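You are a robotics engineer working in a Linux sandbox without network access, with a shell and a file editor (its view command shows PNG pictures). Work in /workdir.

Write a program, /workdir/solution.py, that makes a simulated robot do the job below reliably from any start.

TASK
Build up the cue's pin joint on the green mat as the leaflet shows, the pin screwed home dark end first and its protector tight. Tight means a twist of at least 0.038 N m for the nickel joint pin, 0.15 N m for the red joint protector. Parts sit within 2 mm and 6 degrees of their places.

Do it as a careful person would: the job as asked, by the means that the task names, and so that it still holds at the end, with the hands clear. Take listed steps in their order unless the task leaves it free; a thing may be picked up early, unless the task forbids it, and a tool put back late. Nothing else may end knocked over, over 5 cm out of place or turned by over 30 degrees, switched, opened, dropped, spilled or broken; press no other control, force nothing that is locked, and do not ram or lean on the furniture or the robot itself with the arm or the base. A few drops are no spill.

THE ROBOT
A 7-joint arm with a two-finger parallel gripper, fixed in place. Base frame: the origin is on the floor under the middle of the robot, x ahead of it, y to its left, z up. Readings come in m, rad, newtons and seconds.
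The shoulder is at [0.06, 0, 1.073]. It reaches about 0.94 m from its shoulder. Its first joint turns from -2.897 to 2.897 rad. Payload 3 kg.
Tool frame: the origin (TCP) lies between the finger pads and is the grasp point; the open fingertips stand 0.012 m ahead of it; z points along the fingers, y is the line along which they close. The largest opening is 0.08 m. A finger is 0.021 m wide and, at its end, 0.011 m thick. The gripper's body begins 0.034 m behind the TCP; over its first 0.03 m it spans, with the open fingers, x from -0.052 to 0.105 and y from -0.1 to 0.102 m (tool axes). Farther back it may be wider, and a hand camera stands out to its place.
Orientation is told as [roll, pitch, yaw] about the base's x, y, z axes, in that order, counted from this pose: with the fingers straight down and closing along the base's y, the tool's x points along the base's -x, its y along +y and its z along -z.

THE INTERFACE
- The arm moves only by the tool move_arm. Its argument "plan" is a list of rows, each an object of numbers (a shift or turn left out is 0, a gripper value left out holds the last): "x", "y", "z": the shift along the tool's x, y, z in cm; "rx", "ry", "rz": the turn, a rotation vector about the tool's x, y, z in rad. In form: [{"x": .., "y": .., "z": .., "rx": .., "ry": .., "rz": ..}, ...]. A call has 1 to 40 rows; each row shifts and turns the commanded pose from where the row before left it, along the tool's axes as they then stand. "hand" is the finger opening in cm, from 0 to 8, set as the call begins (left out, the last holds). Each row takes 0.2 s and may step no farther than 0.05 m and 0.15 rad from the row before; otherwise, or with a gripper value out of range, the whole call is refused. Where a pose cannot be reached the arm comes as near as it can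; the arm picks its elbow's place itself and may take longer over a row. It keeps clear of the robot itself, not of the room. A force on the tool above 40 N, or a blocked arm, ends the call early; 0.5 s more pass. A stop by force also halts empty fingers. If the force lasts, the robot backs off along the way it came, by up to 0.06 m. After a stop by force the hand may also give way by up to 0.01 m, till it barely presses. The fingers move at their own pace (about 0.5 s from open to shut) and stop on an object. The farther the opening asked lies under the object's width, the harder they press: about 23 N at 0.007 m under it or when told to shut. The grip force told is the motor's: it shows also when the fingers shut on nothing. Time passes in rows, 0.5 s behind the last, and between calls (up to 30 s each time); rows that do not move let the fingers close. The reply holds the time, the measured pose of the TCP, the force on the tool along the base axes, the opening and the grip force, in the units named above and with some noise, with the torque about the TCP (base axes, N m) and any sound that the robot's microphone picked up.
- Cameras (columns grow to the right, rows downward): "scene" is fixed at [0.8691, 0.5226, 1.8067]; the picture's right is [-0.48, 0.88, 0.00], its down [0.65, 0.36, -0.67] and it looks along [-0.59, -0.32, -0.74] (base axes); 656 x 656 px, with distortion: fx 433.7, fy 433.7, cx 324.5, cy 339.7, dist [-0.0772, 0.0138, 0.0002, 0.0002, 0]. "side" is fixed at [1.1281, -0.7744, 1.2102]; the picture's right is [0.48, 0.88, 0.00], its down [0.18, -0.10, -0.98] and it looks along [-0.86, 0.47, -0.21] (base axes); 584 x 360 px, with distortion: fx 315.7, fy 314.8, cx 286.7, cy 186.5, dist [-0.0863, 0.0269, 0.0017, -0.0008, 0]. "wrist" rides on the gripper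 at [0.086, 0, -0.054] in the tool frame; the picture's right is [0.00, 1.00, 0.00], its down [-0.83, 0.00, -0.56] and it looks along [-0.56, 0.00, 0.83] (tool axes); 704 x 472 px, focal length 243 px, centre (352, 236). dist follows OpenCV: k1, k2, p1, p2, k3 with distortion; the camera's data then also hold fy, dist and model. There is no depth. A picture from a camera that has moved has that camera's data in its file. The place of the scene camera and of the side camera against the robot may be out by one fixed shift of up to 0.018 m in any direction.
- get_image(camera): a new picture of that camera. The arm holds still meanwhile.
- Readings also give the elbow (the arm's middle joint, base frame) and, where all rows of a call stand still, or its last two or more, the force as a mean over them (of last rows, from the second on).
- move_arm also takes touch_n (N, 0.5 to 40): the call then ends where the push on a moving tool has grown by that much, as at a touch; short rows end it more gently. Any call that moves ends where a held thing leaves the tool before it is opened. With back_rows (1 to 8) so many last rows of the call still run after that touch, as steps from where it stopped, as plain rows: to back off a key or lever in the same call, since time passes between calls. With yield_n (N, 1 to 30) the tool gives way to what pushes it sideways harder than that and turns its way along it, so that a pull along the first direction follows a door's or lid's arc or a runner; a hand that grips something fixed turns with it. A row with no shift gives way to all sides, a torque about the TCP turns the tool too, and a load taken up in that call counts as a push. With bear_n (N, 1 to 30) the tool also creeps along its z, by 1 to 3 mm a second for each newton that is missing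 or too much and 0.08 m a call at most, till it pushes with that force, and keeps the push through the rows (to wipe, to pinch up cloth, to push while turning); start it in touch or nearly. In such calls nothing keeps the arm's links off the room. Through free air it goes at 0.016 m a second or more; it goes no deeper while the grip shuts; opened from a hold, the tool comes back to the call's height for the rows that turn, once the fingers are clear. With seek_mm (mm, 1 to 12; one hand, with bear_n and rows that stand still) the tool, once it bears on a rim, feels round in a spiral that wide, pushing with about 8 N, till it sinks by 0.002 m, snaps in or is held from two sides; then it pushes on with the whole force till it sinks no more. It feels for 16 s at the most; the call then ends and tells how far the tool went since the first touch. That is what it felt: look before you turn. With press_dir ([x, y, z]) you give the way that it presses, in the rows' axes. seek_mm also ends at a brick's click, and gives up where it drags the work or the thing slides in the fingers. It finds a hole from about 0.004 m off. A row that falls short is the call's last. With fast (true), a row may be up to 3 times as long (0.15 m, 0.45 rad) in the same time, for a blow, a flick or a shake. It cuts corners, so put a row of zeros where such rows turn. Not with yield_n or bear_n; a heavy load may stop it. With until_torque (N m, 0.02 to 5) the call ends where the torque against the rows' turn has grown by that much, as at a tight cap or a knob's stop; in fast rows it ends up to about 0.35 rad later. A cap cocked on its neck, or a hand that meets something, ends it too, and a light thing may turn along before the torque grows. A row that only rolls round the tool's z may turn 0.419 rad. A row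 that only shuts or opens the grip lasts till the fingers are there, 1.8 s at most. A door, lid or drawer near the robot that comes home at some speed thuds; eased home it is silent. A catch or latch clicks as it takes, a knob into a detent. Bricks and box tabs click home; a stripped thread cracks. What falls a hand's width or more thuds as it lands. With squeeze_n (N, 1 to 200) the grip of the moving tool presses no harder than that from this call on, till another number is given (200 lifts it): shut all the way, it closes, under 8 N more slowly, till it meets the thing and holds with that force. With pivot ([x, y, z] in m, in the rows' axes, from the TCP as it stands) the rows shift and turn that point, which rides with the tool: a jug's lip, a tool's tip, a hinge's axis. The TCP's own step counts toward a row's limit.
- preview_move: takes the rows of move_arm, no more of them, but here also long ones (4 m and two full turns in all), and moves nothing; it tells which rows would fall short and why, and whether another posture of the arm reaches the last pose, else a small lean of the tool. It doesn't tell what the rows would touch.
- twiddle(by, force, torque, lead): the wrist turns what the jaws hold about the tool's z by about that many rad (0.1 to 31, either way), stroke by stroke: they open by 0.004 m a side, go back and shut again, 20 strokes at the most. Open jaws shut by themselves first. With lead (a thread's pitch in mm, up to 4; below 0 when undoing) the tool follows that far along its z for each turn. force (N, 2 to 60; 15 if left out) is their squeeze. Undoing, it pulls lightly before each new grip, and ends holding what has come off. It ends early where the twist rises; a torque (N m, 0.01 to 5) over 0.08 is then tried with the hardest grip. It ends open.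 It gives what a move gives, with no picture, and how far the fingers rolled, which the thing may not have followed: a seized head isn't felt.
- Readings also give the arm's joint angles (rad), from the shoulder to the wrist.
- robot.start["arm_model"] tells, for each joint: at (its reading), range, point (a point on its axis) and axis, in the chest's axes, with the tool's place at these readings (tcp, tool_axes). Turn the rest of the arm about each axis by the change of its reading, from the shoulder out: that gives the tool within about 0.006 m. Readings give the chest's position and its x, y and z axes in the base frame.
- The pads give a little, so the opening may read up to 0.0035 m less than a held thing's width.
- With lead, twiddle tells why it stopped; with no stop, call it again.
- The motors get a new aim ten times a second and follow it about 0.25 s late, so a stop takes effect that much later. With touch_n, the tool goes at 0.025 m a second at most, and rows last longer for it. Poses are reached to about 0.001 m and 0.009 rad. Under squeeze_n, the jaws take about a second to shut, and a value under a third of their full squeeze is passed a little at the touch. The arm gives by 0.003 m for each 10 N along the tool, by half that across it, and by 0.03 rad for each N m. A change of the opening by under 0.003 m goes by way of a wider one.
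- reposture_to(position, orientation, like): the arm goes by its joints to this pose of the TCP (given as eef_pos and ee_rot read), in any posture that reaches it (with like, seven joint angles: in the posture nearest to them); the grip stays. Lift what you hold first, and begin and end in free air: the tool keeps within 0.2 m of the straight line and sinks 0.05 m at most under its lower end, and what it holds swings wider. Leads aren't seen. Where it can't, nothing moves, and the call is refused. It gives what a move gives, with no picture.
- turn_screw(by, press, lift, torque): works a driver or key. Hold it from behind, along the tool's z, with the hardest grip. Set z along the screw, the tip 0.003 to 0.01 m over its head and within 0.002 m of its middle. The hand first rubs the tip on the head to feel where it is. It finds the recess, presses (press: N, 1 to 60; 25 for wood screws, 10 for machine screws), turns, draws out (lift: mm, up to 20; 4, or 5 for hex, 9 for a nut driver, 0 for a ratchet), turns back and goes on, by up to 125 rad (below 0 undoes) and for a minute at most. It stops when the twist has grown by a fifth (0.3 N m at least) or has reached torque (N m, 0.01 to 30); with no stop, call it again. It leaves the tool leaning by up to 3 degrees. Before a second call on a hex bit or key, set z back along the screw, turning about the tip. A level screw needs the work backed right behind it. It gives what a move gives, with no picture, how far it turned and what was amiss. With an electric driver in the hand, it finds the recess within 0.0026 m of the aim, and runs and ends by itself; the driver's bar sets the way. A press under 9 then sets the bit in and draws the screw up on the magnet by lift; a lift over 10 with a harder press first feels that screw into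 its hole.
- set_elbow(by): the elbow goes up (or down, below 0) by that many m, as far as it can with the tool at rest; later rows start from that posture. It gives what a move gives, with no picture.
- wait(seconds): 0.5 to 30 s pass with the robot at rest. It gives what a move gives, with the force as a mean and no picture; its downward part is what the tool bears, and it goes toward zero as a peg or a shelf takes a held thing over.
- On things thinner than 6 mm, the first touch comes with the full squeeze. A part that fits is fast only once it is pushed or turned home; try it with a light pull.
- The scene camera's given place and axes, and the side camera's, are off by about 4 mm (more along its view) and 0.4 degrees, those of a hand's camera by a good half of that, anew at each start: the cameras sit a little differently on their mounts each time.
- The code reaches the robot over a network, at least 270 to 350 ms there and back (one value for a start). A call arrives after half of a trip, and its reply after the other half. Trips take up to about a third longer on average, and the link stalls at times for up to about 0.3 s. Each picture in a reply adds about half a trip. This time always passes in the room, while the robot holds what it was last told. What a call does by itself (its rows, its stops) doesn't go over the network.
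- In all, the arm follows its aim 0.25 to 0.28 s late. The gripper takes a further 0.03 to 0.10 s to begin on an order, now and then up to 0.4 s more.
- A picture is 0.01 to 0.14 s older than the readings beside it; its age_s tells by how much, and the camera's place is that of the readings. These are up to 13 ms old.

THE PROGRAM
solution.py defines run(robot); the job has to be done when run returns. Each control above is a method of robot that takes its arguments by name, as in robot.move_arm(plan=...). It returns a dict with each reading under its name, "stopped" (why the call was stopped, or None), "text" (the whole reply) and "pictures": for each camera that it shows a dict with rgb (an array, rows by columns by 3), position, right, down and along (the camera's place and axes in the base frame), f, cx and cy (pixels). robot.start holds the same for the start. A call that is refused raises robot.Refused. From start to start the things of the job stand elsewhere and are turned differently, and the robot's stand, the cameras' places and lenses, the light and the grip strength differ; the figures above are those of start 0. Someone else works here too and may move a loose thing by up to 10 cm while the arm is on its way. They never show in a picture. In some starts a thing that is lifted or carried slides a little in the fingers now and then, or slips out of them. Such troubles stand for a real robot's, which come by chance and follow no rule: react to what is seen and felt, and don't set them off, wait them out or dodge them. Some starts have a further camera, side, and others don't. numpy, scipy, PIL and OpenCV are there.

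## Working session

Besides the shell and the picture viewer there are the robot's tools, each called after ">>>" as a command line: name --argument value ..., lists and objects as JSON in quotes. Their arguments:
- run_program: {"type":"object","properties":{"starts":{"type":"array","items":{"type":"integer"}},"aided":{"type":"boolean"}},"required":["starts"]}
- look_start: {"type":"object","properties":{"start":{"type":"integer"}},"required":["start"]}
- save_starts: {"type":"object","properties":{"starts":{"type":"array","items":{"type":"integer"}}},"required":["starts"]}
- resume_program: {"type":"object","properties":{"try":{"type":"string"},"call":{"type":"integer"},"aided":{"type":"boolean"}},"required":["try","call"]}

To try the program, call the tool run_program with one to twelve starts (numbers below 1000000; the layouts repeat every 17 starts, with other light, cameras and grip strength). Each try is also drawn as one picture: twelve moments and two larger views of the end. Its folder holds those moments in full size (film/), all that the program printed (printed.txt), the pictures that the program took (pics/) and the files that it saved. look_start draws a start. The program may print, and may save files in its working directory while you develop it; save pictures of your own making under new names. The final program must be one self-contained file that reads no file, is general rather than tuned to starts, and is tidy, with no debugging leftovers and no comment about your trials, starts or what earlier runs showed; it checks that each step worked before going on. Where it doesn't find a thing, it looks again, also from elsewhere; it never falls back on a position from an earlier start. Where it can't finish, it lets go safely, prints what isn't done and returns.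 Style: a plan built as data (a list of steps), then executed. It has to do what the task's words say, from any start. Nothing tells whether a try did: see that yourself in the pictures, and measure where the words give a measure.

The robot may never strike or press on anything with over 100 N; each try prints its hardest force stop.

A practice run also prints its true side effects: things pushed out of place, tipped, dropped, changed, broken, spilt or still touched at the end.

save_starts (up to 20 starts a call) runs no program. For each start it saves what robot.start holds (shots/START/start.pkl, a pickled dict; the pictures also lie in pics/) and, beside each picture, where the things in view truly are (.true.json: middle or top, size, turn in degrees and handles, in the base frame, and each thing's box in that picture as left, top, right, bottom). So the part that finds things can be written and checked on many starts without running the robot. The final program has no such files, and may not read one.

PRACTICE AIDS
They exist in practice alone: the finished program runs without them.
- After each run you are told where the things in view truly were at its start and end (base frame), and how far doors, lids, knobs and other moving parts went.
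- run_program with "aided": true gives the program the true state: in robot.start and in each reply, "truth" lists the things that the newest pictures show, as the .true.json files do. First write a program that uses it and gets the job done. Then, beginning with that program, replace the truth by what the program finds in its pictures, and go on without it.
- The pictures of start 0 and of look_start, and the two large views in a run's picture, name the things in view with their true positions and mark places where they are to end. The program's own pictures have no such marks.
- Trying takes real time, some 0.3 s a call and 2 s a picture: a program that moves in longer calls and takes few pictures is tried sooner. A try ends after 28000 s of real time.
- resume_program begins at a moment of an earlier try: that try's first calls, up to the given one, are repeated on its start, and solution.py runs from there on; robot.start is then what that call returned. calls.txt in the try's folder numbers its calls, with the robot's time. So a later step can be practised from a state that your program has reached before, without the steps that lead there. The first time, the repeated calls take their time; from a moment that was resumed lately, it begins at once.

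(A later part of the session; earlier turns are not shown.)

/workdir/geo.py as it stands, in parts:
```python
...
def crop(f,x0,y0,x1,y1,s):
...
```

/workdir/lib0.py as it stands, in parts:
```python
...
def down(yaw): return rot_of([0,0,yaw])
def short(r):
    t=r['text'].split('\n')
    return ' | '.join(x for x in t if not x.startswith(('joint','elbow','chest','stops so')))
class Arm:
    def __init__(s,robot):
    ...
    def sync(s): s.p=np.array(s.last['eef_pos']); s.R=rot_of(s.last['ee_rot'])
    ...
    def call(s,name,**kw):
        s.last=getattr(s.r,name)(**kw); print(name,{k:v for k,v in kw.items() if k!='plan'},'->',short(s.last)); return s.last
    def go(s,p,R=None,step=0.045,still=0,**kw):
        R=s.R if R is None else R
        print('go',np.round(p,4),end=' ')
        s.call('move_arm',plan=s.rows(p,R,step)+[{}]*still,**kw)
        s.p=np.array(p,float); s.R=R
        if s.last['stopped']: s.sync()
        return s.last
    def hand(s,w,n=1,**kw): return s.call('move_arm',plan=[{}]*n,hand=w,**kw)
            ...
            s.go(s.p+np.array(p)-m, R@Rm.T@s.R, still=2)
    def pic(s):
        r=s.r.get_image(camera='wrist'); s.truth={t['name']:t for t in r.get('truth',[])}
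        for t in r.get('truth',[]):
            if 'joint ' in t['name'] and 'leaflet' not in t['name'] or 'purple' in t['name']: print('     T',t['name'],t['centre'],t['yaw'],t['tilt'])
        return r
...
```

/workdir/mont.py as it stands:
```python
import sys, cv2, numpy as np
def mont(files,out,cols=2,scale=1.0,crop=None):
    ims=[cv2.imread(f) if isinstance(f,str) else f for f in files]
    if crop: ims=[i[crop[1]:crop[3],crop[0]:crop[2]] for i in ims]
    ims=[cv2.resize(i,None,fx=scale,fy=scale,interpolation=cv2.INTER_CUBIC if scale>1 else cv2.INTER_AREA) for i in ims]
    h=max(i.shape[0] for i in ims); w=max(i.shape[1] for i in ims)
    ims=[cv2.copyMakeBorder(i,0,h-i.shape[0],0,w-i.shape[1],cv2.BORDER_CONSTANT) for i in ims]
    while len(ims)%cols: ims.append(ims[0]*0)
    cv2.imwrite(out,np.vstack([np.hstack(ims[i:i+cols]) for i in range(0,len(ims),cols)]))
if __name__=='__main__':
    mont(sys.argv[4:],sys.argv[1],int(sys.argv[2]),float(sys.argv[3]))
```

```bash
cd /workdir; R=$(ls -d runs/* | tail -1); sed 's/time_s/t/;s/eef_pos/p/;s/ee_rot/r/;s/ft_force/F/;s/grip_width/w/;s/grasp_force/g/;s/move_arm//' $R/printed.txt; python3 mont.py v/m.png 2 1.2 $(ls $R/pics/*wrist.png | tail -n +2)
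```

```text
go [0.177 0.398 0.95 ]  {'hand': 3.6} -> t: 3.4 | p: [0.177, 0.4005, 0.9498] | r: [-0.001, 0.005, 1.574] | F: [0.2, -0.7, -0.1] | torque: [0.02, -0.04, 0.0] | w: 0.0354 | g: 0.1
wait {'seconds': 0.5} -> t: 4.7 | p: [0.1773, 0.4004, 0.95] | r: [0.001, 0.004, 1.572] | F: [0.2, -0.2, -0.4] | mean force: [-0.08, 0.23, -0.2] | torque: [0.0, -0.02, 0.0] | w: 0.0354 | g: 0.1
wait {'seconds': 0.5} -> t: 6.0 | p: [0.1773, 0.4004, 0.95] | r: [0.001, 0.004, 1.572] | F: [-0.7, 0.1, -0.7] | mean force: [0.4, 0.16, 0.28] | torque: [-0.01, 0.02, -0.01] | w: 0.0354 | g: 0.1
wait {'seconds': 0.5} -> t: 7.3 | p: [0.1773, 0.4004, 0.95] | r: [0.001, 0.004, 1.572] | F: [0.3, 1.2, 0.5] | mean force: [-0.29, 0.19, -0.14] | torque: [-0.01, 0.0, 0.07] | w: 0.0354 | g: 0.0
wait {'seconds': 0.5} -> t: 8.7 | p: [0.1773, 0.4004, 0.95] | r: [0.001, 0.004, 1.572] | F: [-0.3, 0.0, -0.1] | mean force: [0.01, -0.23, 0.02] | torque: [-0.02, 0.02, -0.01] | w: 0.0354 | g: 0.0
go [0.177 0.398 0.78 ]  {} -> t: 10.4 | p: [0.1777, 0.3988, 0.7807] | r: [0.0, 0.002, 1.572] | F: [-0.1, -0.2, 0.7] | torque: [0.0, -0.03, 0.0] | w: 0.0354 | g: 0.1
wait {'seconds': 0.5} -> t: 11.8 | p: [0.1779, 0.3987, 0.7808] | r: [-0.002, -0.001, 1.571] | F: [0.4, -0.3, 0.8] | mean force: [-0.06, 0.1, 0.07] | torque: [-0.02, 0.03, -0.04] | w: 0.0354 | g: 0.1
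wait {'seconds': 0.5} -> t: 13.1 | p: [0.1779, 0.3987, 0.7808] | r: [-0.002, -0.001, 1.571] | F: [0.2, 0.8, 0.2] | mean force: [-0.02, -0.18, 0.12] | torque: [-0.01, 0.04, 0.0] | w: 0.0354 | g: 0.0
wait {'seconds': 0.5} -> t: 14.5 | p: [0.1779, 0.3987, 0.7808] | r: [-0.002, -0.001, 1.571] | F: [-0.5, -0.3, 0.6] | mean force: [-0.19, 0.05, -0.03] | torque: [-0.01, 0.01, -0.03] | w: 0.0354 | g: 0.0
wait {'seconds': 0.5} -> t: 15.8 | p: [0.1779, 0.3987, 0.7808] | r: [-0.002, -0.001, 1.571] | F: [0.0, -0.7, 0.4] | mean force: [0.0, 0.06, -0.1] | torque: [0.01, -0.02, -0.03] | w: 0.0354 | g: 0.2
go [0.1773 0.398  0.78  ]  {} -> t: 17.1 | p: [0.1787, 0.3978, 0.7811] | r: [-0.002, 0.0, 1.571] | F: [-0.7, -0.3, -0.3] | torque: [0.0, 0.0, 0.0] | w: 0.0354 | g: 0.1
go [0.1776 0.398  0.78  ]  {} -> t: 18.4 | p: [0.1784, 0.4001, 0.7814] | r: [-0.002, -0.001, 1.571] | F: [-0.2, 0.3, 0.3] | torque: [-0.05, -0.02, 0.03] | w: 0.0354 | g: 0.0
go [0.1779 0.398  0.78  ]  {} -> t: 19.8 | p: [0.1783, 0.3987, 0.7801] | r: [-0.002, 0.0, 1.571] | F: [-1.2, -0.5, -0.2] | torque: [0.0, 0.02, 0.0] | w: 0.0354 | g: 0.1
go [0.1782 0.398  0.78  ]  {} -> t: 21.0 | p: [0.1784, 0.3987, 0.7802] | r: [-0.002, -0.001, 1.571] | F: [1.1, 0.0, -1.3] | torque: [0.0, 0.03, 0.03] | w: 0.0354 | g: 0.1
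go [0.1785 0.398  0.78  ]  {} -> t: 22.3 | p: [0.1792, 0.3975, 0.7797] | r: [-0.002, -0.001, 1.571] | F: [-0.1, -0.3, 1.5] | torque: [-0.01, 0.0, -0.03] | w: 0.0354 | g: 0.1
go [0.1782 0.398  0.78  ]  {} -> t: 23.6 | p: [0.1787, 0.3993, 0.7801] | r: [-0.002, 0.0, 1.571] | F: [0.1, -0.1, -0.1] | torque: [0.0, -0.01, -0.01] | w: 0.0354 | g: 0.1
go [0.1779 0.398  0.78  ]  {} -> t: 24.9 | p: [0.1787, 0.3995, 0.7806] | r: [-0.002, -0.001, 1.571] | F: [0.1, -0.1, -0.7] | torque: [0.05, 0.0, -0.01] | w: 0.0354 | g: 0.1
go [0.1776 0.398  0.78  ]  {} -> t: 26.2 | p: [0.1788, 0.3995, 0.7806] | r: [-0.002, -0.001, 1.571] | F: [-0.6, 0.0, 0.5] | torque: [0.02, 0.01, -0.02] | w: 0.0354 | g: 0.1
go [0.1773 0.398  0.78  ]  {} -> t: 27.5 | p: [0.1788, 0.3995, 0.7806] | r: [-0.002, -0.001, 1.571] | F: [-0.6, 0.6, 0.5] | torque: [0.0, -0.02, 0.03] | w: 0.0354 | g: 0.0
go [0.177 0.398 0.78 ]  {} -> t: 28.8 | p: [0.1778, 0.3983, 0.7786] | r: [-0.002, -0.001, 1.571] | F: [-0.4, 1.0, 0.7] | torque: [-0.02, 0.0, -0.02] | w: 0.0354 | g: 0.2
go [0.1762 0.3977 0.7634]  {} -> t: 30.2 | p: [0.1771, 0.3986, 0.7621] | r: [-0.002, 0.0, 1.571] | F: [0.1, 0.7, 0.7] | mean force: [-0.17, 0.22, -0.66] | torque: [-0.01, 0.0, -0.02] | w: 0.0354 | g: 0.0
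go [0.1761 0.3971 0.7633]  {} -> t: 31.7 | p: [0.1772, 0.3987, 0.7622] | r: [0.007, 0.002, 1.57] | F: [0.6, -0.7, 0.1] | mean force: [0.2, -0.31, 0.35] | torque: [0.01, 0.02, 0.02] | w: 0.0354 | g: 0.1
     T black joint ring [0.177, 0.398, 0.742] -114.0 0
     T purple stitch ring [0.395, 0.512, 0.743] 178.0 0
     T brass joint ring [0.119, 0.538, 0.742] 170.0 0
     T cream joint collar [0.259, 0.496, 0.753] 34.0 31
     T nickel joint pin [0.371, 0.453, 0.788] 0.0 0
     T red joint protector [0.391, 0.389, 0.751] -180.0 90
     T joint parts board [0.29, 0.453, 0.755] 0.0 0
go [0.1761 0.3971 0.7473]  {'touch_n': 2} -> t: 34.7 | p: [0.1773, 0.3973, 0.7527] | r: [0.006, 0.003, 1.573] | F: [0.1, -0.3, -0.4] | torque: [0.01, 0.03, 0.0] | w: 0.0354 | g: 0.1 | stopped in row 8: the force on the tool changed by as much as was asked; the commanded pose now lies on the row's line, as far along as the tool got
wait {'seconds': 0.5} -> t: 36.1 | p: [0.1774, 0.3974, 0.7529] | r: [0.006, 0.003, 1.571] | F: [-0.7, 0.2, -0.5] | mean force: [0.49, -0.13, -0.14] | torque: [0.01, -0.01, -0.01] | w: 0.0354 | g: 0.0
go [0.1773 0.3973 0.7532]  {} -> t: 37.7 | p: [0.1774, 0.3974, 0.7529] | r: [0.006, 0.003, 1.571] | F: [-0.2, 1.4, 0.4] | mean force: [0.07, -0.09, -0.01] | torque: [-0.02, 0.02, 0.0] | w: 0.0354 | g: 0.1
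 {'hand': 0, 'squeeze_n': 15} -> t: 39.4 | p: [0.1774, 0.3974, 0.7529] | r: [0.006, 0.003, 1.571] | F: [-0.6, 0.0, -0.1] | mean force: [-0.01, -0.02, 0.1] | torque: [-0.01, 0.02, -0.01] | w: 0.0219 | g: 13.9
wait {'seconds': 0.5} -> t: 40.7 | p: [0.1774, 0.3974, 0.7529] | r: [0.006, 0.003, 1.571] | F: [-0.2, -0.5, 0.5] | mean force: [0.15, -0.01, -0.01] | torque: [0.01, 0.03, -0.01] | w: 0.0219 | g: 13.8
     T black joint ring [0.177, 0.398, 0.742] -114.0 1
     T purple stitch ring [0.395, 0.512, 0.743] 178.0 0
     T brass joint ring [0.119, 0.538, 0.742] 170.0 0
     T cream joint collar [0.259, 0.496, 0.753] 34.0 31
     T nickel joint pin [0.371, 0.453, 0.788] 0.0 0
     T red joint protector [0.391, 0.389, 0.751] -180.0 90
     T joint parts board [0.29, 0.453, 0.755] 0.0 0
go [0.1773 0.3973 0.8532]  {} -> t: 42.7 | p: [0.1768, 0.3979, 0.8538] | r: [0.006, 0.003, 1.571] | F: [-0.8, -0.4, -1.1] | torque: [-0.02, 0.01, 0.0] | w: 0.0219 | g: 14.2
     T black joint ring [0.177, 0.398, 0.844] -114.0 1
     T purple stitch ring [0.395, 0.512, 0.743] 178.0 0
     T brass joint ring [0.119, 0.538, 0.742] 170.0 0
     T cream joint collar [0.259, 0.496, 0.753] 34.0 31
     T nickel joint pin [0.371, 0.453, 0.788] 0.0 0
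     T red joint protector [0.391, 0.389, 0.751] -180.0 90
     T joint parts board [0.29, 0.453, 0.755] 0.0 0
go [0.2905 0.6    0.86  ]  {} -> t: 45.4 | p: [0.2905, 0.6005, 0.8616] | r: [0.001, 0.003, 1.572] | F: [0.3, 0.5, 0.6] | torque: [-0.03, -0.05, -0.01] | w: 0.0219 | g: 13.4
go [0.2905 0.5995 0.8344]  {} -> t: 46.9 | p: [0.2902, 0.5999, 0.8326] | r: [-0.002, -0.005, 1.569] | F: [0.1, 0.1, 1.1] | mean force: [0.02, 0.41, 0.12] | torque: [0.01, -0.02, -0.03] | w: 0.0214 | g: 13.6
go [0.2908 0.5996 0.8378]  {} -> t: 48.4 | p: [0.2904, 0.5992, 0.8373] | r: [-0.002, -0.005, 1.569] | F: [-0.2, -0.5, -0.5] | mean force: [0.22, -0.37, 0.1] | torque: [0.0, -0.01, 0.0] | w: 0.0214 | g: 12.7
     T black joint ring [0.29, 0.599, 0.828] -104.0 7
     T purple stitch ring [0.395, 0.512, 0.743] 178.0 0
     T brass joint ring [0.119, 0.538, 0.742] 170.0 0
     T cream joint collar [0.259, 0.496, 0.753] 34.0 31
     T nickel joint pin [0.371, 0.453, 0.788] 0.0 0
     T red joint protector [0.391, 0.389, 0.751] -180.0 90
     T joint parts board [0.29, 0.453, 0.755] 0.0 0
```

View /workdir/v/m.png

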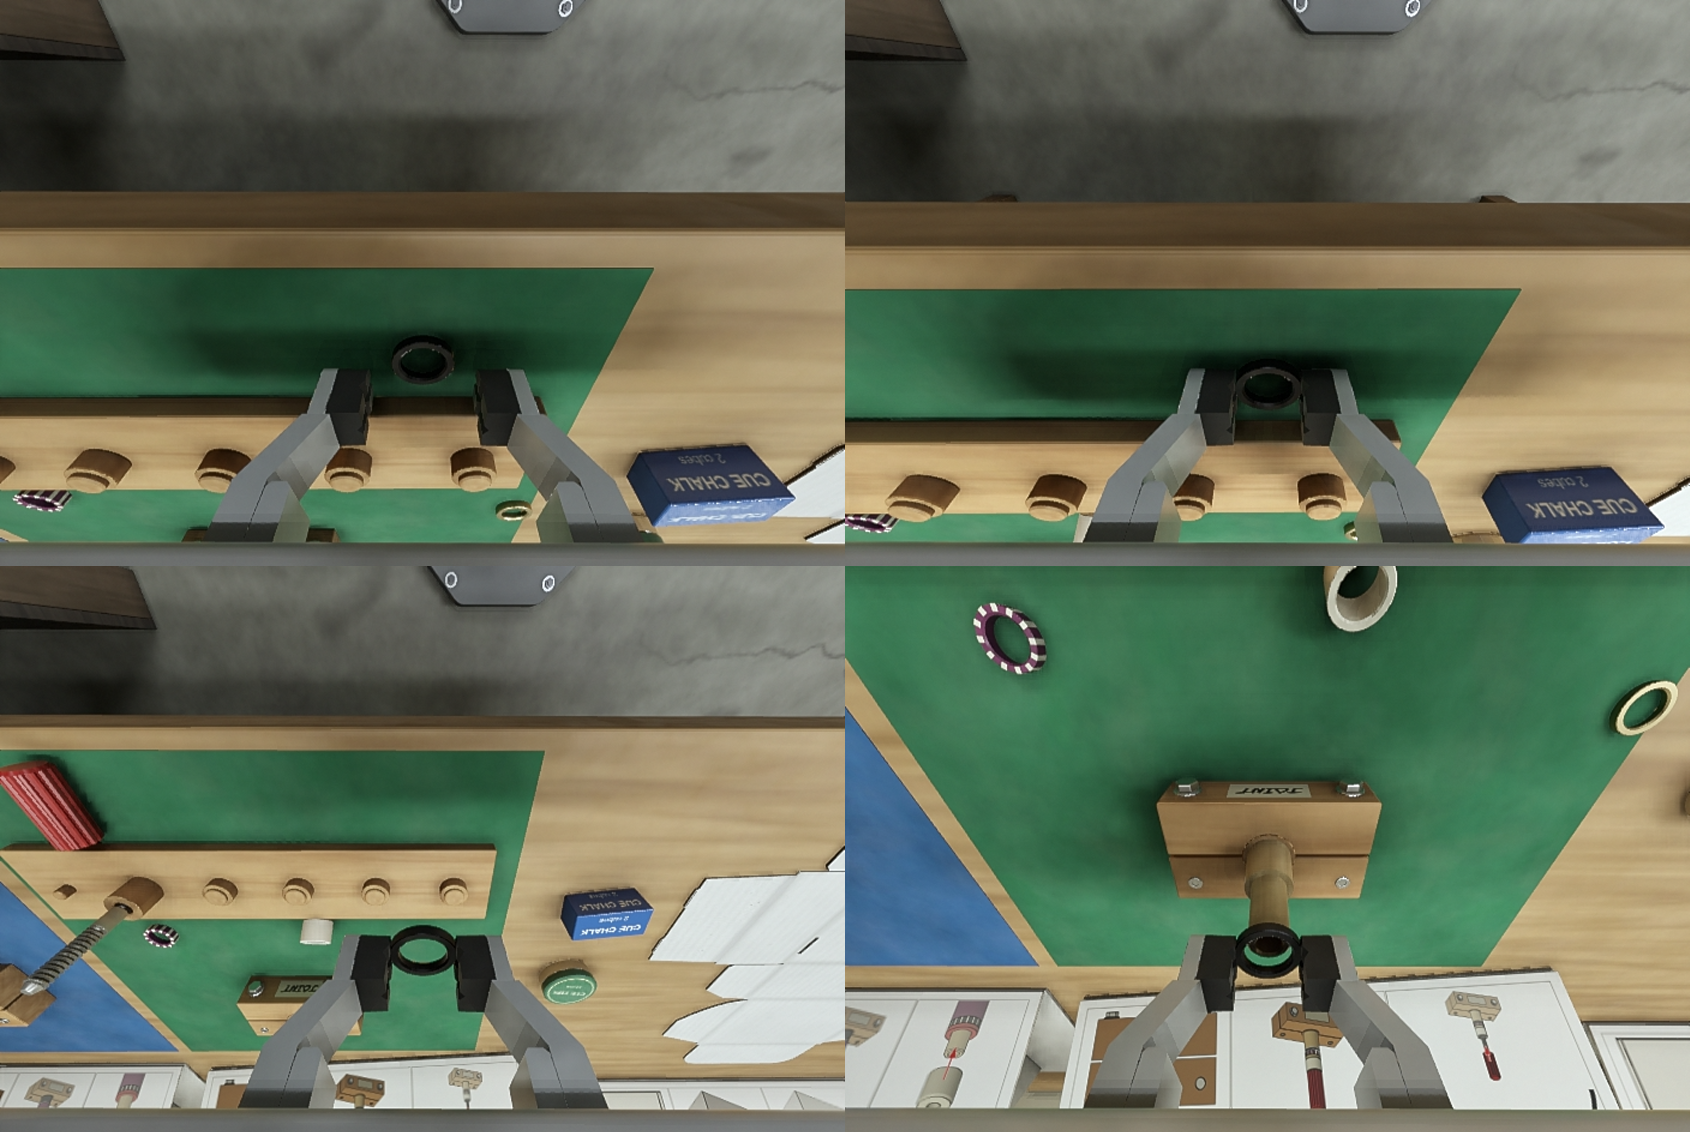

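```bash
cd /workdir; cat runs/004_start0/calls.txt | sed -n 26,32p; python3 - <<'E'
s=open('lib0.py').read()
s=s.replace('''def short(r):
    t=r['text'].split('\\n')
    return ' | '.join(x for x in t if not x.startswith(('joint','elbow','chest','stops so')))''','''LOG=open('log.txt','w')
def log(*a,**k): print(*a,**k,file=LOG,flush=True)
def short(r):
    t=r['text'].split('\\n')
    extra=[x[:200].replace('the force on the tool changed by as much as was asked; the commanded pose now lies on the row\\'s line, as far along as the tool got','TOUCH') for x in t if not x.startswith(('joint','elbow','chest','stops so','time_s','eef_pos','ee_rot','ft_force','mean force','torque:','grip_width','grasp_force'))]
    f=lambda v,k=1:' '.join('%.1f'%(x*k) for x in v)
    return 't%.0f p %s r %s F %s M %s w %.1f g %.0f '%(r['time_s'],f(r['eef_pos'],1000),' '.join('%.3f'%x for x in r['ee_rot']),f(r.get('mean force',r['ft_force'])),' '.join('%.2f'%x for x in r['torque']),r['grip_width']*1000,r['grasp_force'])+' | '.join(extra)''')
s=s.replace("print(name,{k:v for k,v in kw.items() if k!='plan'},'->',short(s.last))","log(name.replace('move_arm',''),*['%s=%s'%(k,v) for k,v in kw.items() if k!='plan'],'->',short(s.last))")
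s=s.replace("print('go',np.round(p,4),end=' ')","log('go',np.round(np.array(p)*1000,1),end=' ')")
s=s.replace('''def pic(s):''','''def pic(s,*names):''')
s=s.replace('''if 'joint ' in t['name'] and 'leaflet' not in t['name'] or 'purple' in t['name']: print(''','''if any(n in t['name'] for n in names): log(''')
open('lib0.py','w').write(s)
E
cat lib0.py > solution.py; cat >> solution.py <<'E'
def run(robot):
    a=Arm(robot)
    Y=np.pi/2; D=down(Y)
    a.hand(0,squeeze_n=200)
    a.go([0.290,0.600,0.87],D)
    a.pic('black joint')
    for dx,dy in [(0,0),(1,0),(-1,0),(0,1),(0,-1),(2,0),(0,2),(0,-2),(-2,0)]:
        log('--- offset',dx,dy)
        c=np.array([0.290+dx/1000,0.600+dy/1000,0.838])
        a.go(c+[0,0,0.008],D,step=0.01)
        a.go(c,D,step=0.002,still=1)
        a.go(c-[0,0,0.022],D,step=0.002,touch_n=3)
        a.pic('black joint')
        a.go(a.p+[0,0,0.025],D,step=0.005)
E

```

```text
26 37.7 s move_arm
27 39.4 s move_arm
28 40.7 s wait
29 41.0 s get_image
30 42.7 s move_arm
31 43.1 s get_image
32 45.4 s move_arm
```

>>> resume_program --try "004_start0" --call 30 --aided true

```text
start 0: the program ran to its end; ended at 117 s after 48 calls; force stops 0; side effects: joint black is still touched; picture: runs/005_start0/film.png
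truly, at the start (base frame, m): black joint ring middle [0.177, 0.398, 0.742], turned -114.0 degrees; purple stitch ring middle [0.395, 0.512, 0.743], turned 178.0 degrees; brass joint ring middle [0.119, 0.538, 0.742], turned 170.0 degrees; cream joint collar middle [0.259, 0.496, 0.753], turned 34.0 degrees; nickel joint pin middle [0.371, 0.453, 0.788], turned 0.0 degrees; red joint protector middle [0.391, 0.389, 0.751], turned -180.0 degrees
truly, at the end (base frame, m): black joint ring middle [0.289, 0.6, 0.85], turned -104.0 degrees; purple stitch ring middle [0.395, 0.512, 0.743], turned 178.0 degrees; brass joint ring middle [0.119, 0.538, 0.742], turned 170.0 degrees; cream joint collar middle [0.259, 0.496, 0.753], turned 34.0 degrees; nickel joint pin middle [0.371, 0.453, 0.788], turned 0.0 degrees; red joint protector middle [0.391, 0.389, 0.751], turned -180.0 degrees; joint parts board middle [0.29, 0.453, 0.755], turned 0.0 degrees; pin joint leaflet middle [0.247, 0.857, 0.873], turned 7.0 degrees; green tip tin middle [0.04, 0.573, 0.748], turned -6.0 degrees; blue chalk box middle [0.04, 0.478, 0.751], turned 8.0 degrees; cream butt cap middle [0.61, 0.583, 0.872], turned 0.0 degrees; screw-in bumper middle [0.61, 0.583, 0.875], turned 0.0 degrees; cracked sleeve middle [0.61, 0.583, 0.818], turned 0.0 degrees; white mailer right inner wall middle [-0.062, 0.5, 0.741], turned to 0.0 degrees (shut 90.0, open 0.0); white mailer right outer wall middle [-0.128, 0.5, 0.741], turned to -0.0 degrees (shut 90.0, open 0.0)
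truly, parts that move: white mailer right inner wall turns from 90 (shut) to 0 (open) degrees: 0 at the start, 0 to 0 on the way, 0 at the end; white mailer right wall top turns from 90 (shut) to 0 (open) degrees: 0 at the start, 0 to 0 on the way, 0 at the end; white mailer right front ear turns from 90 (shut) to 0 (open) degrees: -0 at the start, -0 to -0 on the way, -0 at the end; white mailer right outer wall turns from 90 (shut) to 0 (open) degrees: -0 at the start, -0 to -0 on the way, -0 at the end; white mailer right back ear turns from 90 (shut) to 0 (open) degrees: 0 at the start, 0 to 0 on the way, 0 at the end; white mailer right lid wing turns from 90 (shut) to 0 (open) degrees: 0 at the start, 0 to 0 on the way, 0 at the end; white mailer front wall turns from 90 (shut) to 0 (open) degrees: 0 at the start, 0 to 0 on the way, 0 at the end
```

```bash
cd /workdir; R=$(ls -d runs/* | tail -1); cat $R/log.txt
```

```text
 hand=0 squeeze_n=200 -> t43 p 176.8 398.1 853.5 r 0.005 0.004 1.574 F -0.1 0.2 -0.2 M 0.00 -0.02 0.00 w 21.4 g 22 
go [290. 600. 870.]  -> t45 p 290.5 598.7 867.1 r 0.002 -0.003 1.568 F 0.4 0.8 -0.4 M 0.03 -0.01 -0.03 w 21.4 g 23 
     T black joint ring [0.29, 0.598, 0.858] -115.0 0
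--- offset 0 0
go [290. 600. 846.]  -> t47 p 289.1 599.0 844.9 r 0.002 -0.003 1.568 F 0.0 -0.7 0.1 M -0.02 0.02 -0.01 w 21.2 g 22 
go [290. 600. 838.]  -> t50 p 290.1 600.1 837.1 r 0.002 -0.003 1.568 F -0.1 0.1 -0.3 M -0.01 -0.01 0.01 w 21.2 g 22 
go [290. 600. 816.]  touch_n=3 -> t51 p 289.6 601.3 834.0 r 0.002 -0.003 1.568 F 0.3 0.1 -0.4 M 0.03 -0.04 -0.02 w 21.2 g 22 stopped in row 4: TOUCH
     T black joint ring [0.29, 0.6, 0.824] -105.0 1
go [289.6 601.3 859. ]  -> t54 p 291.0 599.9 859.0 r 0.001 -0.002 1.575 F -0.6 0.2 -0.1 M -0.01 0.01 -0.03 w 21.2 g 22 
--- offset 1 0
go [291. 600. 846.]  -> t55 p 292.2 599.0 846.1 r 0.001 -0.002 1.575 F 0.2 -0.4 -0.6 M -0.05 0.02 -0.03 w 21.2 g 22 
go [291. 600. 838.]  -> t57 p 291.6 598.2 838.9 r 0.001 -0.002 1.575 F -0.3 0.0 0.1 M 0.01 0.01 0.05 w 21.2 g 22 
go [291. 600. 816.]  touch_n=3 -> t59 p 290.2 598.2 835.1 r 0.001 -0.002 1.575 F 0.1 -1.0 0.6 M 0.00 -0.02 -0.01 w 21.2 g 22 stopped in row 5: TOUCH
     T black joint ring [0.292, 0.599, 0.824] -104.0 1
go [290.2 598.2 860.1]  -> t62 p 290.5 600.0 858.9 r -0.006 0.005 1.567 F 0.8 -0.3 -0.4 M -0.02 -0.01 0.00 w 21.2 g 22 
--- offset -1 0
go [289. 600. 846.]  -> t63 p 288.6 601.4 845.0 r -0.006 0.004 1.567 F -1.0 1.3 -0.5 M 0.01 -0.01 0.00 w 21.2 g 22 
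go [289. 600. 838.]  -> t65 p 289.6 599.4 837.3 r -0.006 0.005 1.567 F 0.1 -0.7 0.5 M 0.03 0.02 0.01 w 21.2 g 22 
go [289. 600. 816.]  touch_n=3 -> t66 p 289.8 600.7 834.0 r -0.006 0.005 1.567 F -0.4 0.7 -0.4 M 0.00 0.02 0.02 w 21.2 g 22 stopped in row 3: TOUCH
     T black joint ring [0.29, 0.6, 0.824] -105.0 1
go [289.8 600.7 859. ]  -> t69 p 289.4 599.8 858.1 r 0.001 -0.002 1.576 F -0.4 0.0 -0.7 M 0.06 -0.02 0.00 w 21.2 g 21 
--- offset 0 1
go [290. 601. 846.]  -> t70 p 290.8 601.6 846.9 r 0.001 -0.002 1.576 F -0.6 0.1 -0.9 M -0.01 0.00 -0.02 w 21.2 g 22 
go [290. 601. 838.]  -> t72 p 290.5 599.9 837.6 r 0.001 -0.002 1.576 F 0.6 -0.7 0.1 M 0.03 -0.03 0.04 w 21.2 g 22 
go [290. 601. 816.]  touch_n=3 -> t74 p 289.7 599.5 834.9 r 0.001 -0.002 1.576 F 0.7 -0.1 -0.2 M 0.02 0.00 0.00 w 21.2 g 22 stopped in row 4: TOUCH
     T black joint ring [0.29, 0.6, 0.824] -104.0 1
go [289.7 599.5 859.9]  -> t78 p 292.2 600.3 860.9 r 0.008 0.000 1.566 F -0.7 0.3 -0.2 M 0.06 -0.02 -0.02 w 21.2 g 22 
--- offset 0 -1
go [290. 599. 846.]  -> t80 p 290.6 601.8 846.7 r 0.008 0.002 1.566 F 0.2 -0.2 0.0 M -0.03 0.02 0.00 w 21.2 g 22 
go [290. 599. 838.]  -> t82 p 289.8 599.6 837.9 r 0.008 0.002 1.566 F -0.1 0.4 -0.2 M 0.04 0.02 -0.01 w 21.2 g 21 
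go [290. 599. 816.]  touch_n=3 -> t84 p 290.9 600.5 834.9 r 0.008 0.002 1.566 F -0.2 0.5 0.6 M 0.00 -0.01 0.03 w 21.2 g 22 stopped in row 4: TOUCH
     T black joint ring [0.291, 0.6, 0.824] -105.0 1
go [290.9 600.5 859.9]  -> t86 p 290.6 600.3 859.1 r -0.003 0.004 1.573 F 0.5 -0.1 0.2 M -0.01 0.00 -0.02 w 21.2 g 22 
--- offset 2 0
go [292. 600. 846.]  -> t87 p 291.2 599.7 846.2 r -0.003 0.004 1.573 F 0.4 0.0 -0.9 M -0.02 -0.01 0.00 w 21.2 g 22 
go [292. 600. 838.]  -> t90 p 290.3 599.4 837.7 r -0.003 0.004 1.573 F 0.7 0.1 0.1 M 0.05 0.00 0.03 w 21.2 g 22 
go [292. 600. 816.]  touch_n=3 -> t91 p 291.5 600.6 833.6 r -0.003 0.004 1.573 F 0.4 -0.7 0.2 M 0.01 -0.01 -0.01 w 21.2 g 21 stopped in row 4: TOUCH
     T black joint ring [0.291, 0.599, 0.824] -104.0 1
go [291.5 600.6 858.6]  -> t94 p 292.0 598.5 860.3 r 0.001 -0.003 1.575 F -0.4 -0.8 0.4 M 0.03 0.00 0.00 w 21.2 g 22 
--- offset 0 2
go [290. 602. 846.]  -> t95 p 289.4 602.6 847.7 r 0.001 -0.003 1.575 F -0.1 0.1 -0.3 M 0.00 0.02 0.02 w 21.2 g 22 
go [290. 602. 838.]  -> t97 p 289.8 601.3 838.8 r 0.001 -0.003 1.575 F -0.4 0.5 -0.8 M -0.02 -0.02 0.01 w 21.2 g 22 
go [290. 602. 816.]  touch_n=3 -> t99 p 290.2 601.0 833.8 r 0.001 -0.003 1.575 F -0.2 -0.5 -0.2 M -0.01 0.00 -0.01 w 21.2 g 22 stopped in row 5: TOUCH
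     T black joint ring [0.29, 0.601, 0.824] -104.0 2
go [290.2 601.  858.8]  -> t102 p 290.5 599.9 859.6 r 0.001 -0.004 1.564 F -0.3 0.0 0.5 M -0.05 0.00 0.02 w 21.2 g 22 
--- offset 0 -2
go [290. 598. 846.]  -> t103 p 290.0 596.8 846.1 r -0.001 -0.005 1.564 F 0.1 -0.2 0.1 M -0.01 0.02 0.04 w 21.2 g 22 
go [290. 598. 838.]  -> t105 p 289.4 597.6 837.6 r 0.001 -0.005 1.564 F -0.3 0.5 0.4 M -0.01 -0.02 0.02 w 21.2 g 22 
go [290. 598. 816.]  touch_n=3 -> t107 p 288.9 597.5 834.0 r 0.001 -0.005 1.564 F 0.1 0.3 0.6 M -0.01 -0.01 -0.03 w 21.2 g 21 stopped in row 5: TOUCH
     T black joint ring [0.29, 0.598, 0.824] -105.0 2
go [288.9 597.5 859. ]  -> t109 p 290.3 599.0 860.3 r -0.004 0.004 1.574 F -0.2 -0.2 0.3 M 0.05 0.01 0.00 w 21.2 g 21 
--- offset -2 0
go [288. 600. 846.]  -> t111 p 287.6 600.7 847.3 r -0.004 0.002 1.574 F 0.7 -0.1 -0.5 M -0.01 0.03 0.02 w 21.2 g 22 
go [288. 600. 838.]  -> t113 p 289.0 600.4 838.2 r -0.004 0.004 1.574 F 2.2 -0.1 -0.7 M 0.01 0.01 0.01 w 21.2 g 22 
go [288. 600. 816.]  touch_n=3 -> t114 p 288.9 600.5 833.6 r -0.004 0.002 1.574 F -0.5 0.4 0.5 M 0.00 0.00 0.02 w 21.2 g 22 stopped in row 4: TOUCH
     T black joint ring [0.289, 0.6, 0.824] -104.0 2
go [288.9 600.5 858.6]  -> t117 p 288.7 600.1 858.9 r -0.004 0.002 1.574 F 0.1 0.7 -0.2 M -0.03 -0.02 0.03 w 21.2 g 22 
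```

```bash
cd /workdir; cat > /tmp/a.py <<'E'
import sys,glob; sys.path.insert(0,'/workdir')
from geo import *; from mont import mont
F=sorted(glob.glob('runs/005_start0/pics/*wrist.png'))[-9:]
mont([cv2.convertScaleAbs(crop(F[i],312,265,392,355,5),alpha=1.8) for i in (0,1,6,7)],'v/m.png',4)
E
python3 /tmp/a.py
cat lib0.py > solution.py; cat >> solution.py <<'E'
def run(robot):
    a=Arm(robot)
    Y=np.pi/2; D=down(Y)
    a.hand(0,squeeze_n=200)
    a.go([0.290,0.600,0.87],D)
    a.pic('black joint')
    for dx,dy in [(0,0),(0,2),(2,0),(0,-2)]:
        log('--- offset',dx,dy)
        c=np.array([0.290+dx/1000,0.600+dy/1000,0.838])
        a.go(c+[0,0,0.008],D,step=0.01)
        a.go(c-[0,0,0.022],D,step=0.002,touch_n=3)
        a.pic('black joint')
        if a.last['stopped']:
            a.call('move_arm',plan=[{}]*5,bear_n=5,seek_mm=4); a.sync()
            a.pic('black joint')
        a.go([a.p[0],a.p[1],0.85],D,step=0.005)
        a.pic('black joint')
E

```

```text
(no output)
```

View /workdir/v/m.png

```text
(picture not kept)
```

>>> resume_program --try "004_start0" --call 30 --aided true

```text
start 0: the program ran to its end; ended at 103 s after 31 calls; force stops 0; side effects: joint black is still touched; picture: runs/006_start0/film.png
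truly, at the start (base frame, m): black joint ring middle [0.177, 0.398, 0.742], turned -114.0 degrees; purple stitch ring middle [0.395, 0.512, 0.743], turned 178.0 degrees; brass joint ring middle [0.119, 0.538, 0.742], turned 170.0 degrees; cream joint collar middle [0.259, 0.496, 0.753], turned 34.0 degrees; nickel joint pin middle [0.371, 0.453, 0.788], turned 0.0 degrees; red joint protector middle [0.391, 0.389, 0.751], turned -180.0 degrees
truly, at the end (base frame, m): black joint ring middle [0.29, 0.6, 0.84], turned -109.0 degrees; purple stitch ring middle [0.395, 0.512, 0.743], turned 178.0 degrees; brass joint ring middle [0.119, 0.538, 0.742], turned 170.0 degrees; cream joint collar middle [0.259, 0.496, 0.753], turned 34.0 degrees; nickel joint pin middle [0.371, 0.453, 0.788], turned 0.0 degrees; red joint protector middle [0.391, 0.389, 0.751], turned -180.0 degrees; joint parts board middle [0.29, 0.453, 0.755], turned 0.0 degrees; pin joint leaflet middle [0.247, 0.857, 0.873], turned 7.0 degrees; green tip tin middle [0.04, 0.573, 0.748], turned -6.0 degrees; cream butt cap middle [0.61, 0.583, 0.872], turned 0.0 degrees; cracked sleeve middle [0.61, 0.583, 0.818], turned 0.0 degrees; screw-in bumper middle [0.61, 0.583, 0.875], turned 0.0 degrees; white mailer right inner wall middle [-0.062, 0.5, 0.741], turned to 0.0 degrees (shut 90.0, open 0.0); white mailer right back ear middle [-0.138, 0.583, 0.741], turned to 0.0 degrees (shut 90.0, open 0.0); white mailer right outer wall middle [-0.128, 0.5, 0.741], turned to -0.0 degrees (shut 90.0, open 0.0)
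truly, parts that move: white mailer right inner wall turns from 90 (shut) to 0 (open) degrees: 0 at the start, 0 to 0 on the way, 0 at the end; white mailer right wall top turns from 90 (shut) to 0 (open) degrees: 0 at the start, 0 to 0 on the way, 0 at the end; white mailer right front ear turns from 90 (shut) to 0 (open) degrees: -0 at the start, -0 to -0 on the way, -0 at the end; white mailer right outer wall turns from 90 (shut) to 0 (open) degrees: -0 at the start, -0 to -0 on the way, -0 at the end; white mailer right back ear turns from 90 (shut) to 0 (open) degrees: 0 at the start, 0 to 0 on the way, 0 at the end; white mailer right lid wing turns from 90 (shut) to 0 (open) degrees: 0 at the start, 0 to 0 on the way, 0 at the end; white mailer front wall turns from 90 (shut) to 0 (open) degrees: 0 at the start, 0 to 0 on the way, 0 at the end
```

```bash
cd /workdir; R=$(ls -d runs/* | tail -1); cat $R/log.txt
```

```text
 hand=0 squeeze_n=200 -> t43 p 176.8 398.1 853.5 r 0.005 0.004 1.574 F -0.1 0.2 -0.2 M 0.00 -0.02 0.00 w 21.4 g 22 
go [290. 600. 870.]  -> t45 p 290.2 598.6 867.8 r 0.004 -0.003 1.576 F 0.3 0.9 0.0 M 0.03 -0.03 -0.03 w 21.4 g 23 
     T black joint ring [0.29, 0.598, 0.858] -114.0 0
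--- offset 0 0
go [290. 600. 846.]  -> t47 p 288.9 599.5 844.7 r 0.004 -0.003 1.576 F 0.0 -0.7 0.3 M -0.02 0.02 -0.01 w 21.4 g 23 
go [290. 600. 816.]  touch_n=3 -> t50 p 290.5 599.6 834.9 r 0.004 -0.003 1.576 F 0.0 -0.2 0.4 M -0.01 -0.01 -0.01 w 21.4 g 23 stopped in row 8: TOUCH
     T black joint ring [0.29, 0.6, 0.824] -114.0 1
 bear_n=5 seek_mm=4 -> t59 p 289.4 601.7 830.1 r -0.004 -0.011 1.562 F -0.2 1.4 4.6 M 0.02 -0.02 0.04 w 21.3 g 22 the tool went since the first touch: [0.0002, 0.0004, -0.0029] | stopped in row 5: it sank and bears again, or is held from two sides; the commanded pose is now the measured one
     T black joint ring [0.29, 0.601, 0.822] -112.0 23
go [289.4 601.7 850. ]  -> t62 p 290.2 600.5 850.3 r -0.001 -0.002 1.573 F -0.3 0.2 -0.5 M -0.03 -0.05 0.02 w 21.3 g 22 
     T black joint ring [0.29, 0.601, 0.841] -111.0 22
--- offset 0 2
go [290. 602. 846.]  -> t63 p 291.0 601.2 846.9 r -0.001 -0.002 1.573 F 1.2 0.2 0.0 M 0.01 0.00 -0.05 w 21.3 g 22 
go [290. 602. 816.]  touch_n=3 -> t66 p 291.6 600.9 831.2 r 0.001 -0.002 1.573 F -0.7 0.0 -1.1 M -0.02 0.00 0.01 w 21.4 g 22 stopped in row 10: TOUCH
     T black joint ring [0.291, 0.601, 0.822] -111.0 22
 bear_n=5 seek_mm=4 -> t74 p 291.1 601.4 830.0 r -0.006 -0.009 1.569 F -1.4 -0.0 4.9 M 0.00 -0.03 0.05 w 21.4 g 22 the tool went since the first touch: [-0.0005, 0.0008, -0.0012] | stopped in row 5: it sank and bears again, or is held from two sides; the commanded pose is now the measured one
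     T black joint ring [0.29, 0.602, 0.821] -111.0 23
go [291.1 601.4 850. ]  -> t76 p 289.0 601.6 849.4 r -0.001 0.005 1.570 F 0.1 -0.1 -0.7 M 0.05 0.00 -0.01 w 21.4 g 22 
     T black joint ring [0.289, 0.602, 0.841] -111.0 22
--- offset 2 0
go [292. 600. 846.]  -> t78 p 291.6 599.7 846.9 r -0.001 0.003 1.570 F 0.5 0.0 -0.3 M 0.02 0.00 -0.01 w 21.4 g 22 
go [292. 600. 816.]  touch_n=3 -> t80 p 291.9 599.5 832.0 r -0.001 0.005 1.570 F -0.7 1.1 -0.4 M 0.00 -0.02 0.00 w 21.4 g 22 stopped in row 9: TOUCH
     T black joint ring [0.291, 0.6, 0.822] -111.0 22
 bear_n=5 seek_mm=4 -> t88 p 289.7 600.8 831.7 r -0.006 -0.008 1.576 F -0.5 0.4 4.9 M -0.02 0.03 0.01 w 21.4 g 22 the tool went since the first touch: [-0.0002, 0.0003, -0.0003] | stopped in row 5: it sank and bears again, or is held from two sides; the commanded pose is now the measured one
     T black joint ring [0.29, 0.601, 0.821] -109.0 24
go [289.7 600.8 850. ]  -> t90 p 289.8 599.1 849.4 r -0.002 0.002 1.571 F -0.6 0.8 0.2 M -0.03 -0.01 0.02 w 21.4 g 22 
     T black joint ring [0.29, 0.6, 0.84] -110.0 24
--- offset 0 -2
go [290. 598. 846.]  -> t92 p 290.2 596.8 846.4 r 0.000 0.000 1.573 F -0.4 -0.4 0.4 M -0.01 -0.01 -0.01 w 21.4 g 22 
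go [290. 598. 816.]  touch_n=3 -> t94 p 289.8 597.6 830.9 r 0.000 0.000 1.573 F 0.6 0.0 0.9 M -0.03 0.00 -0.01 w 21.4 g 22 stopped in row 9: TOUCH
     T black joint ring [0.29, 0.598, 0.822] -110.0 24
 bear_n=5 seek_mm=4 -> t100 p 291.3 599.8 831.2 r 0.000 -0.005 1.575 F 1.7 0.1 4.8 M 0.00 0.00 -0.01 w 21.4 g 22 the tool went since the first touch: [0.0004, 0.0017, -0.0002] | stopped in row 5: it sank and bears again, or is held from two sides; the commanded pose is now the measured one
     T black joint ring [0.29, 0.6, 0.822] -109.0 25
go [291.3 599.8 850. ]  -> t102 p 291.1 600.2 848.4 r -0.001 -0.007 1.575 F -0.2 0.1 -0.6 M 0.02 0.06 0.02 w 21.4 g 22 
     T black joint ring [0.29, 0.6, 0.84] -109.0 25
```

```bash
cd /workdir; cat lib0.py > solution.py; cat >> solution.py <<'E'
def run(robot):
    a=Arm(robot)
    Y=np.pi/2; D=down(Y)
    a.hand(0,squeeze_n=200)
    a.go([0.290,0.603,0.87],D)
    for dx,dy in [(0,0),(0,0),(0,0),(1,0),(-1,0),(0,1),(0,-1),(0,2),(1.5,0),(-1.5,0),(0,-1.5),(0,1.5)]:
        log('--- offset',dx,dy)
        c=np.array([0.290+dx/1000,0.603+dy/1000,0.838])
        a.go(c+[0,0,0.004],D,step=0.01)
        a.go(c-[0,0,0.016],D,step=0.002,touch_n=3)
        a.pic('black joint')
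        a.go([a.p[0],a.p[1],0.85],D,step=0.005)
E

```

```text
(no output)
```

>>> resume_program --try "004_start0" --call 30 --aided true

```text
start 0: the program ran to its end; ended at 118 s after 50 calls; force stops 0; side effects: joint black is still touched; picture: runs/007_start0/film.png
truly, at the start (base frame, m): black joint ring middle [0.177, 0.398, 0.742], turned -114.0 degrees; purple stitch ring middle [0.395, 0.512, 0.743], turned 178.0 degrees; brass joint ring middle [0.119, 0.538, 0.742], turned 170.0 degrees; cream joint collar middle [0.259, 0.496, 0.753], turned 34.0 degrees; nickel joint pin middle [0.371, 0.453, 0.788], turned 0.0 degrees; red joint protector middle [0.391, 0.389, 0.751], turned -180.0 degrees
truly, at the end (base frame, m): black joint ring middle [0.291, 0.605, 0.84], turned -90.0 degrees; purple stitch ring middle [0.395, 0.512, 0.743], turned 178.0 degrees; brass joint ring middle [0.119, 0.538, 0.742], turned 170.0 degrees; cream joint collar middle [0.259, 0.496, 0.753], turned 34.0 degrees; nickel joint pin middle [0.371, 0.453, 0.788], turned 0.0 degrees; red joint protector middle [0.391, 0.389, 0.751], turned -180.0 degrees; joint parts board middle [0.29, 0.453, 0.755], turned 0.0 degrees; pin joint leaflet middle [0.247, 0.857, 0.873], turned 7.0 degrees; green tip tin middle [0.04, 0.573, 0.748], turned -6.0 degrees; cream butt cap middle [0.61, 0.583, 0.872], turned 0.0 degrees; cracked sleeve middle [0.61, 0.583, 0.818], turned 0.0 degrees; screw-in bumper middle [0.61, 0.583, 0.875], turned 0.0 degrees; white mailer right inner wall middle [-0.062, 0.5, 0.741], turned to 0.0 degrees (shut 90.0, open 0.0); white mailer right outer wall middle [-0.128, 0.5, 0.741], turned to -0.0 degrees (shut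 90.0, open 0.0)
truly, parts that move: white mailer right inner wall turns from 90 (shut) to 0 (open) degrees: 0 at the start, 0 to 0 on the way, 0 at the end; white mailer right wall top turns from 90 (shut) to 0 (open) degrees: 0 at the start, 0 to 0 on the way, 0 at the end; white mailer right front ear turns from 90 (shut) to 0 (open) degrees: -0 at the start, -0 to -0 on the way, -0 at the end; white mailer right outer wall turns from 90 (shut) to 0 (open) degrees: -0 at the start, -0 to -0 on the way, -0 at the end; white mailer right back ear turns from 90 (shut) to 0 (open) degrees: 0 at the start, 0 to 0 on the way, 0 at the end; white mailer right lid wing turns from 90 (shut) to 0 (open) degrees: 0 at the start, 0 to 0 on the way, 0 at the end; white mailer front wall turns from 90 (shut) to 0 (open) degrees: 0 at the start, 0 to 0 on the way, 0 at the end
```

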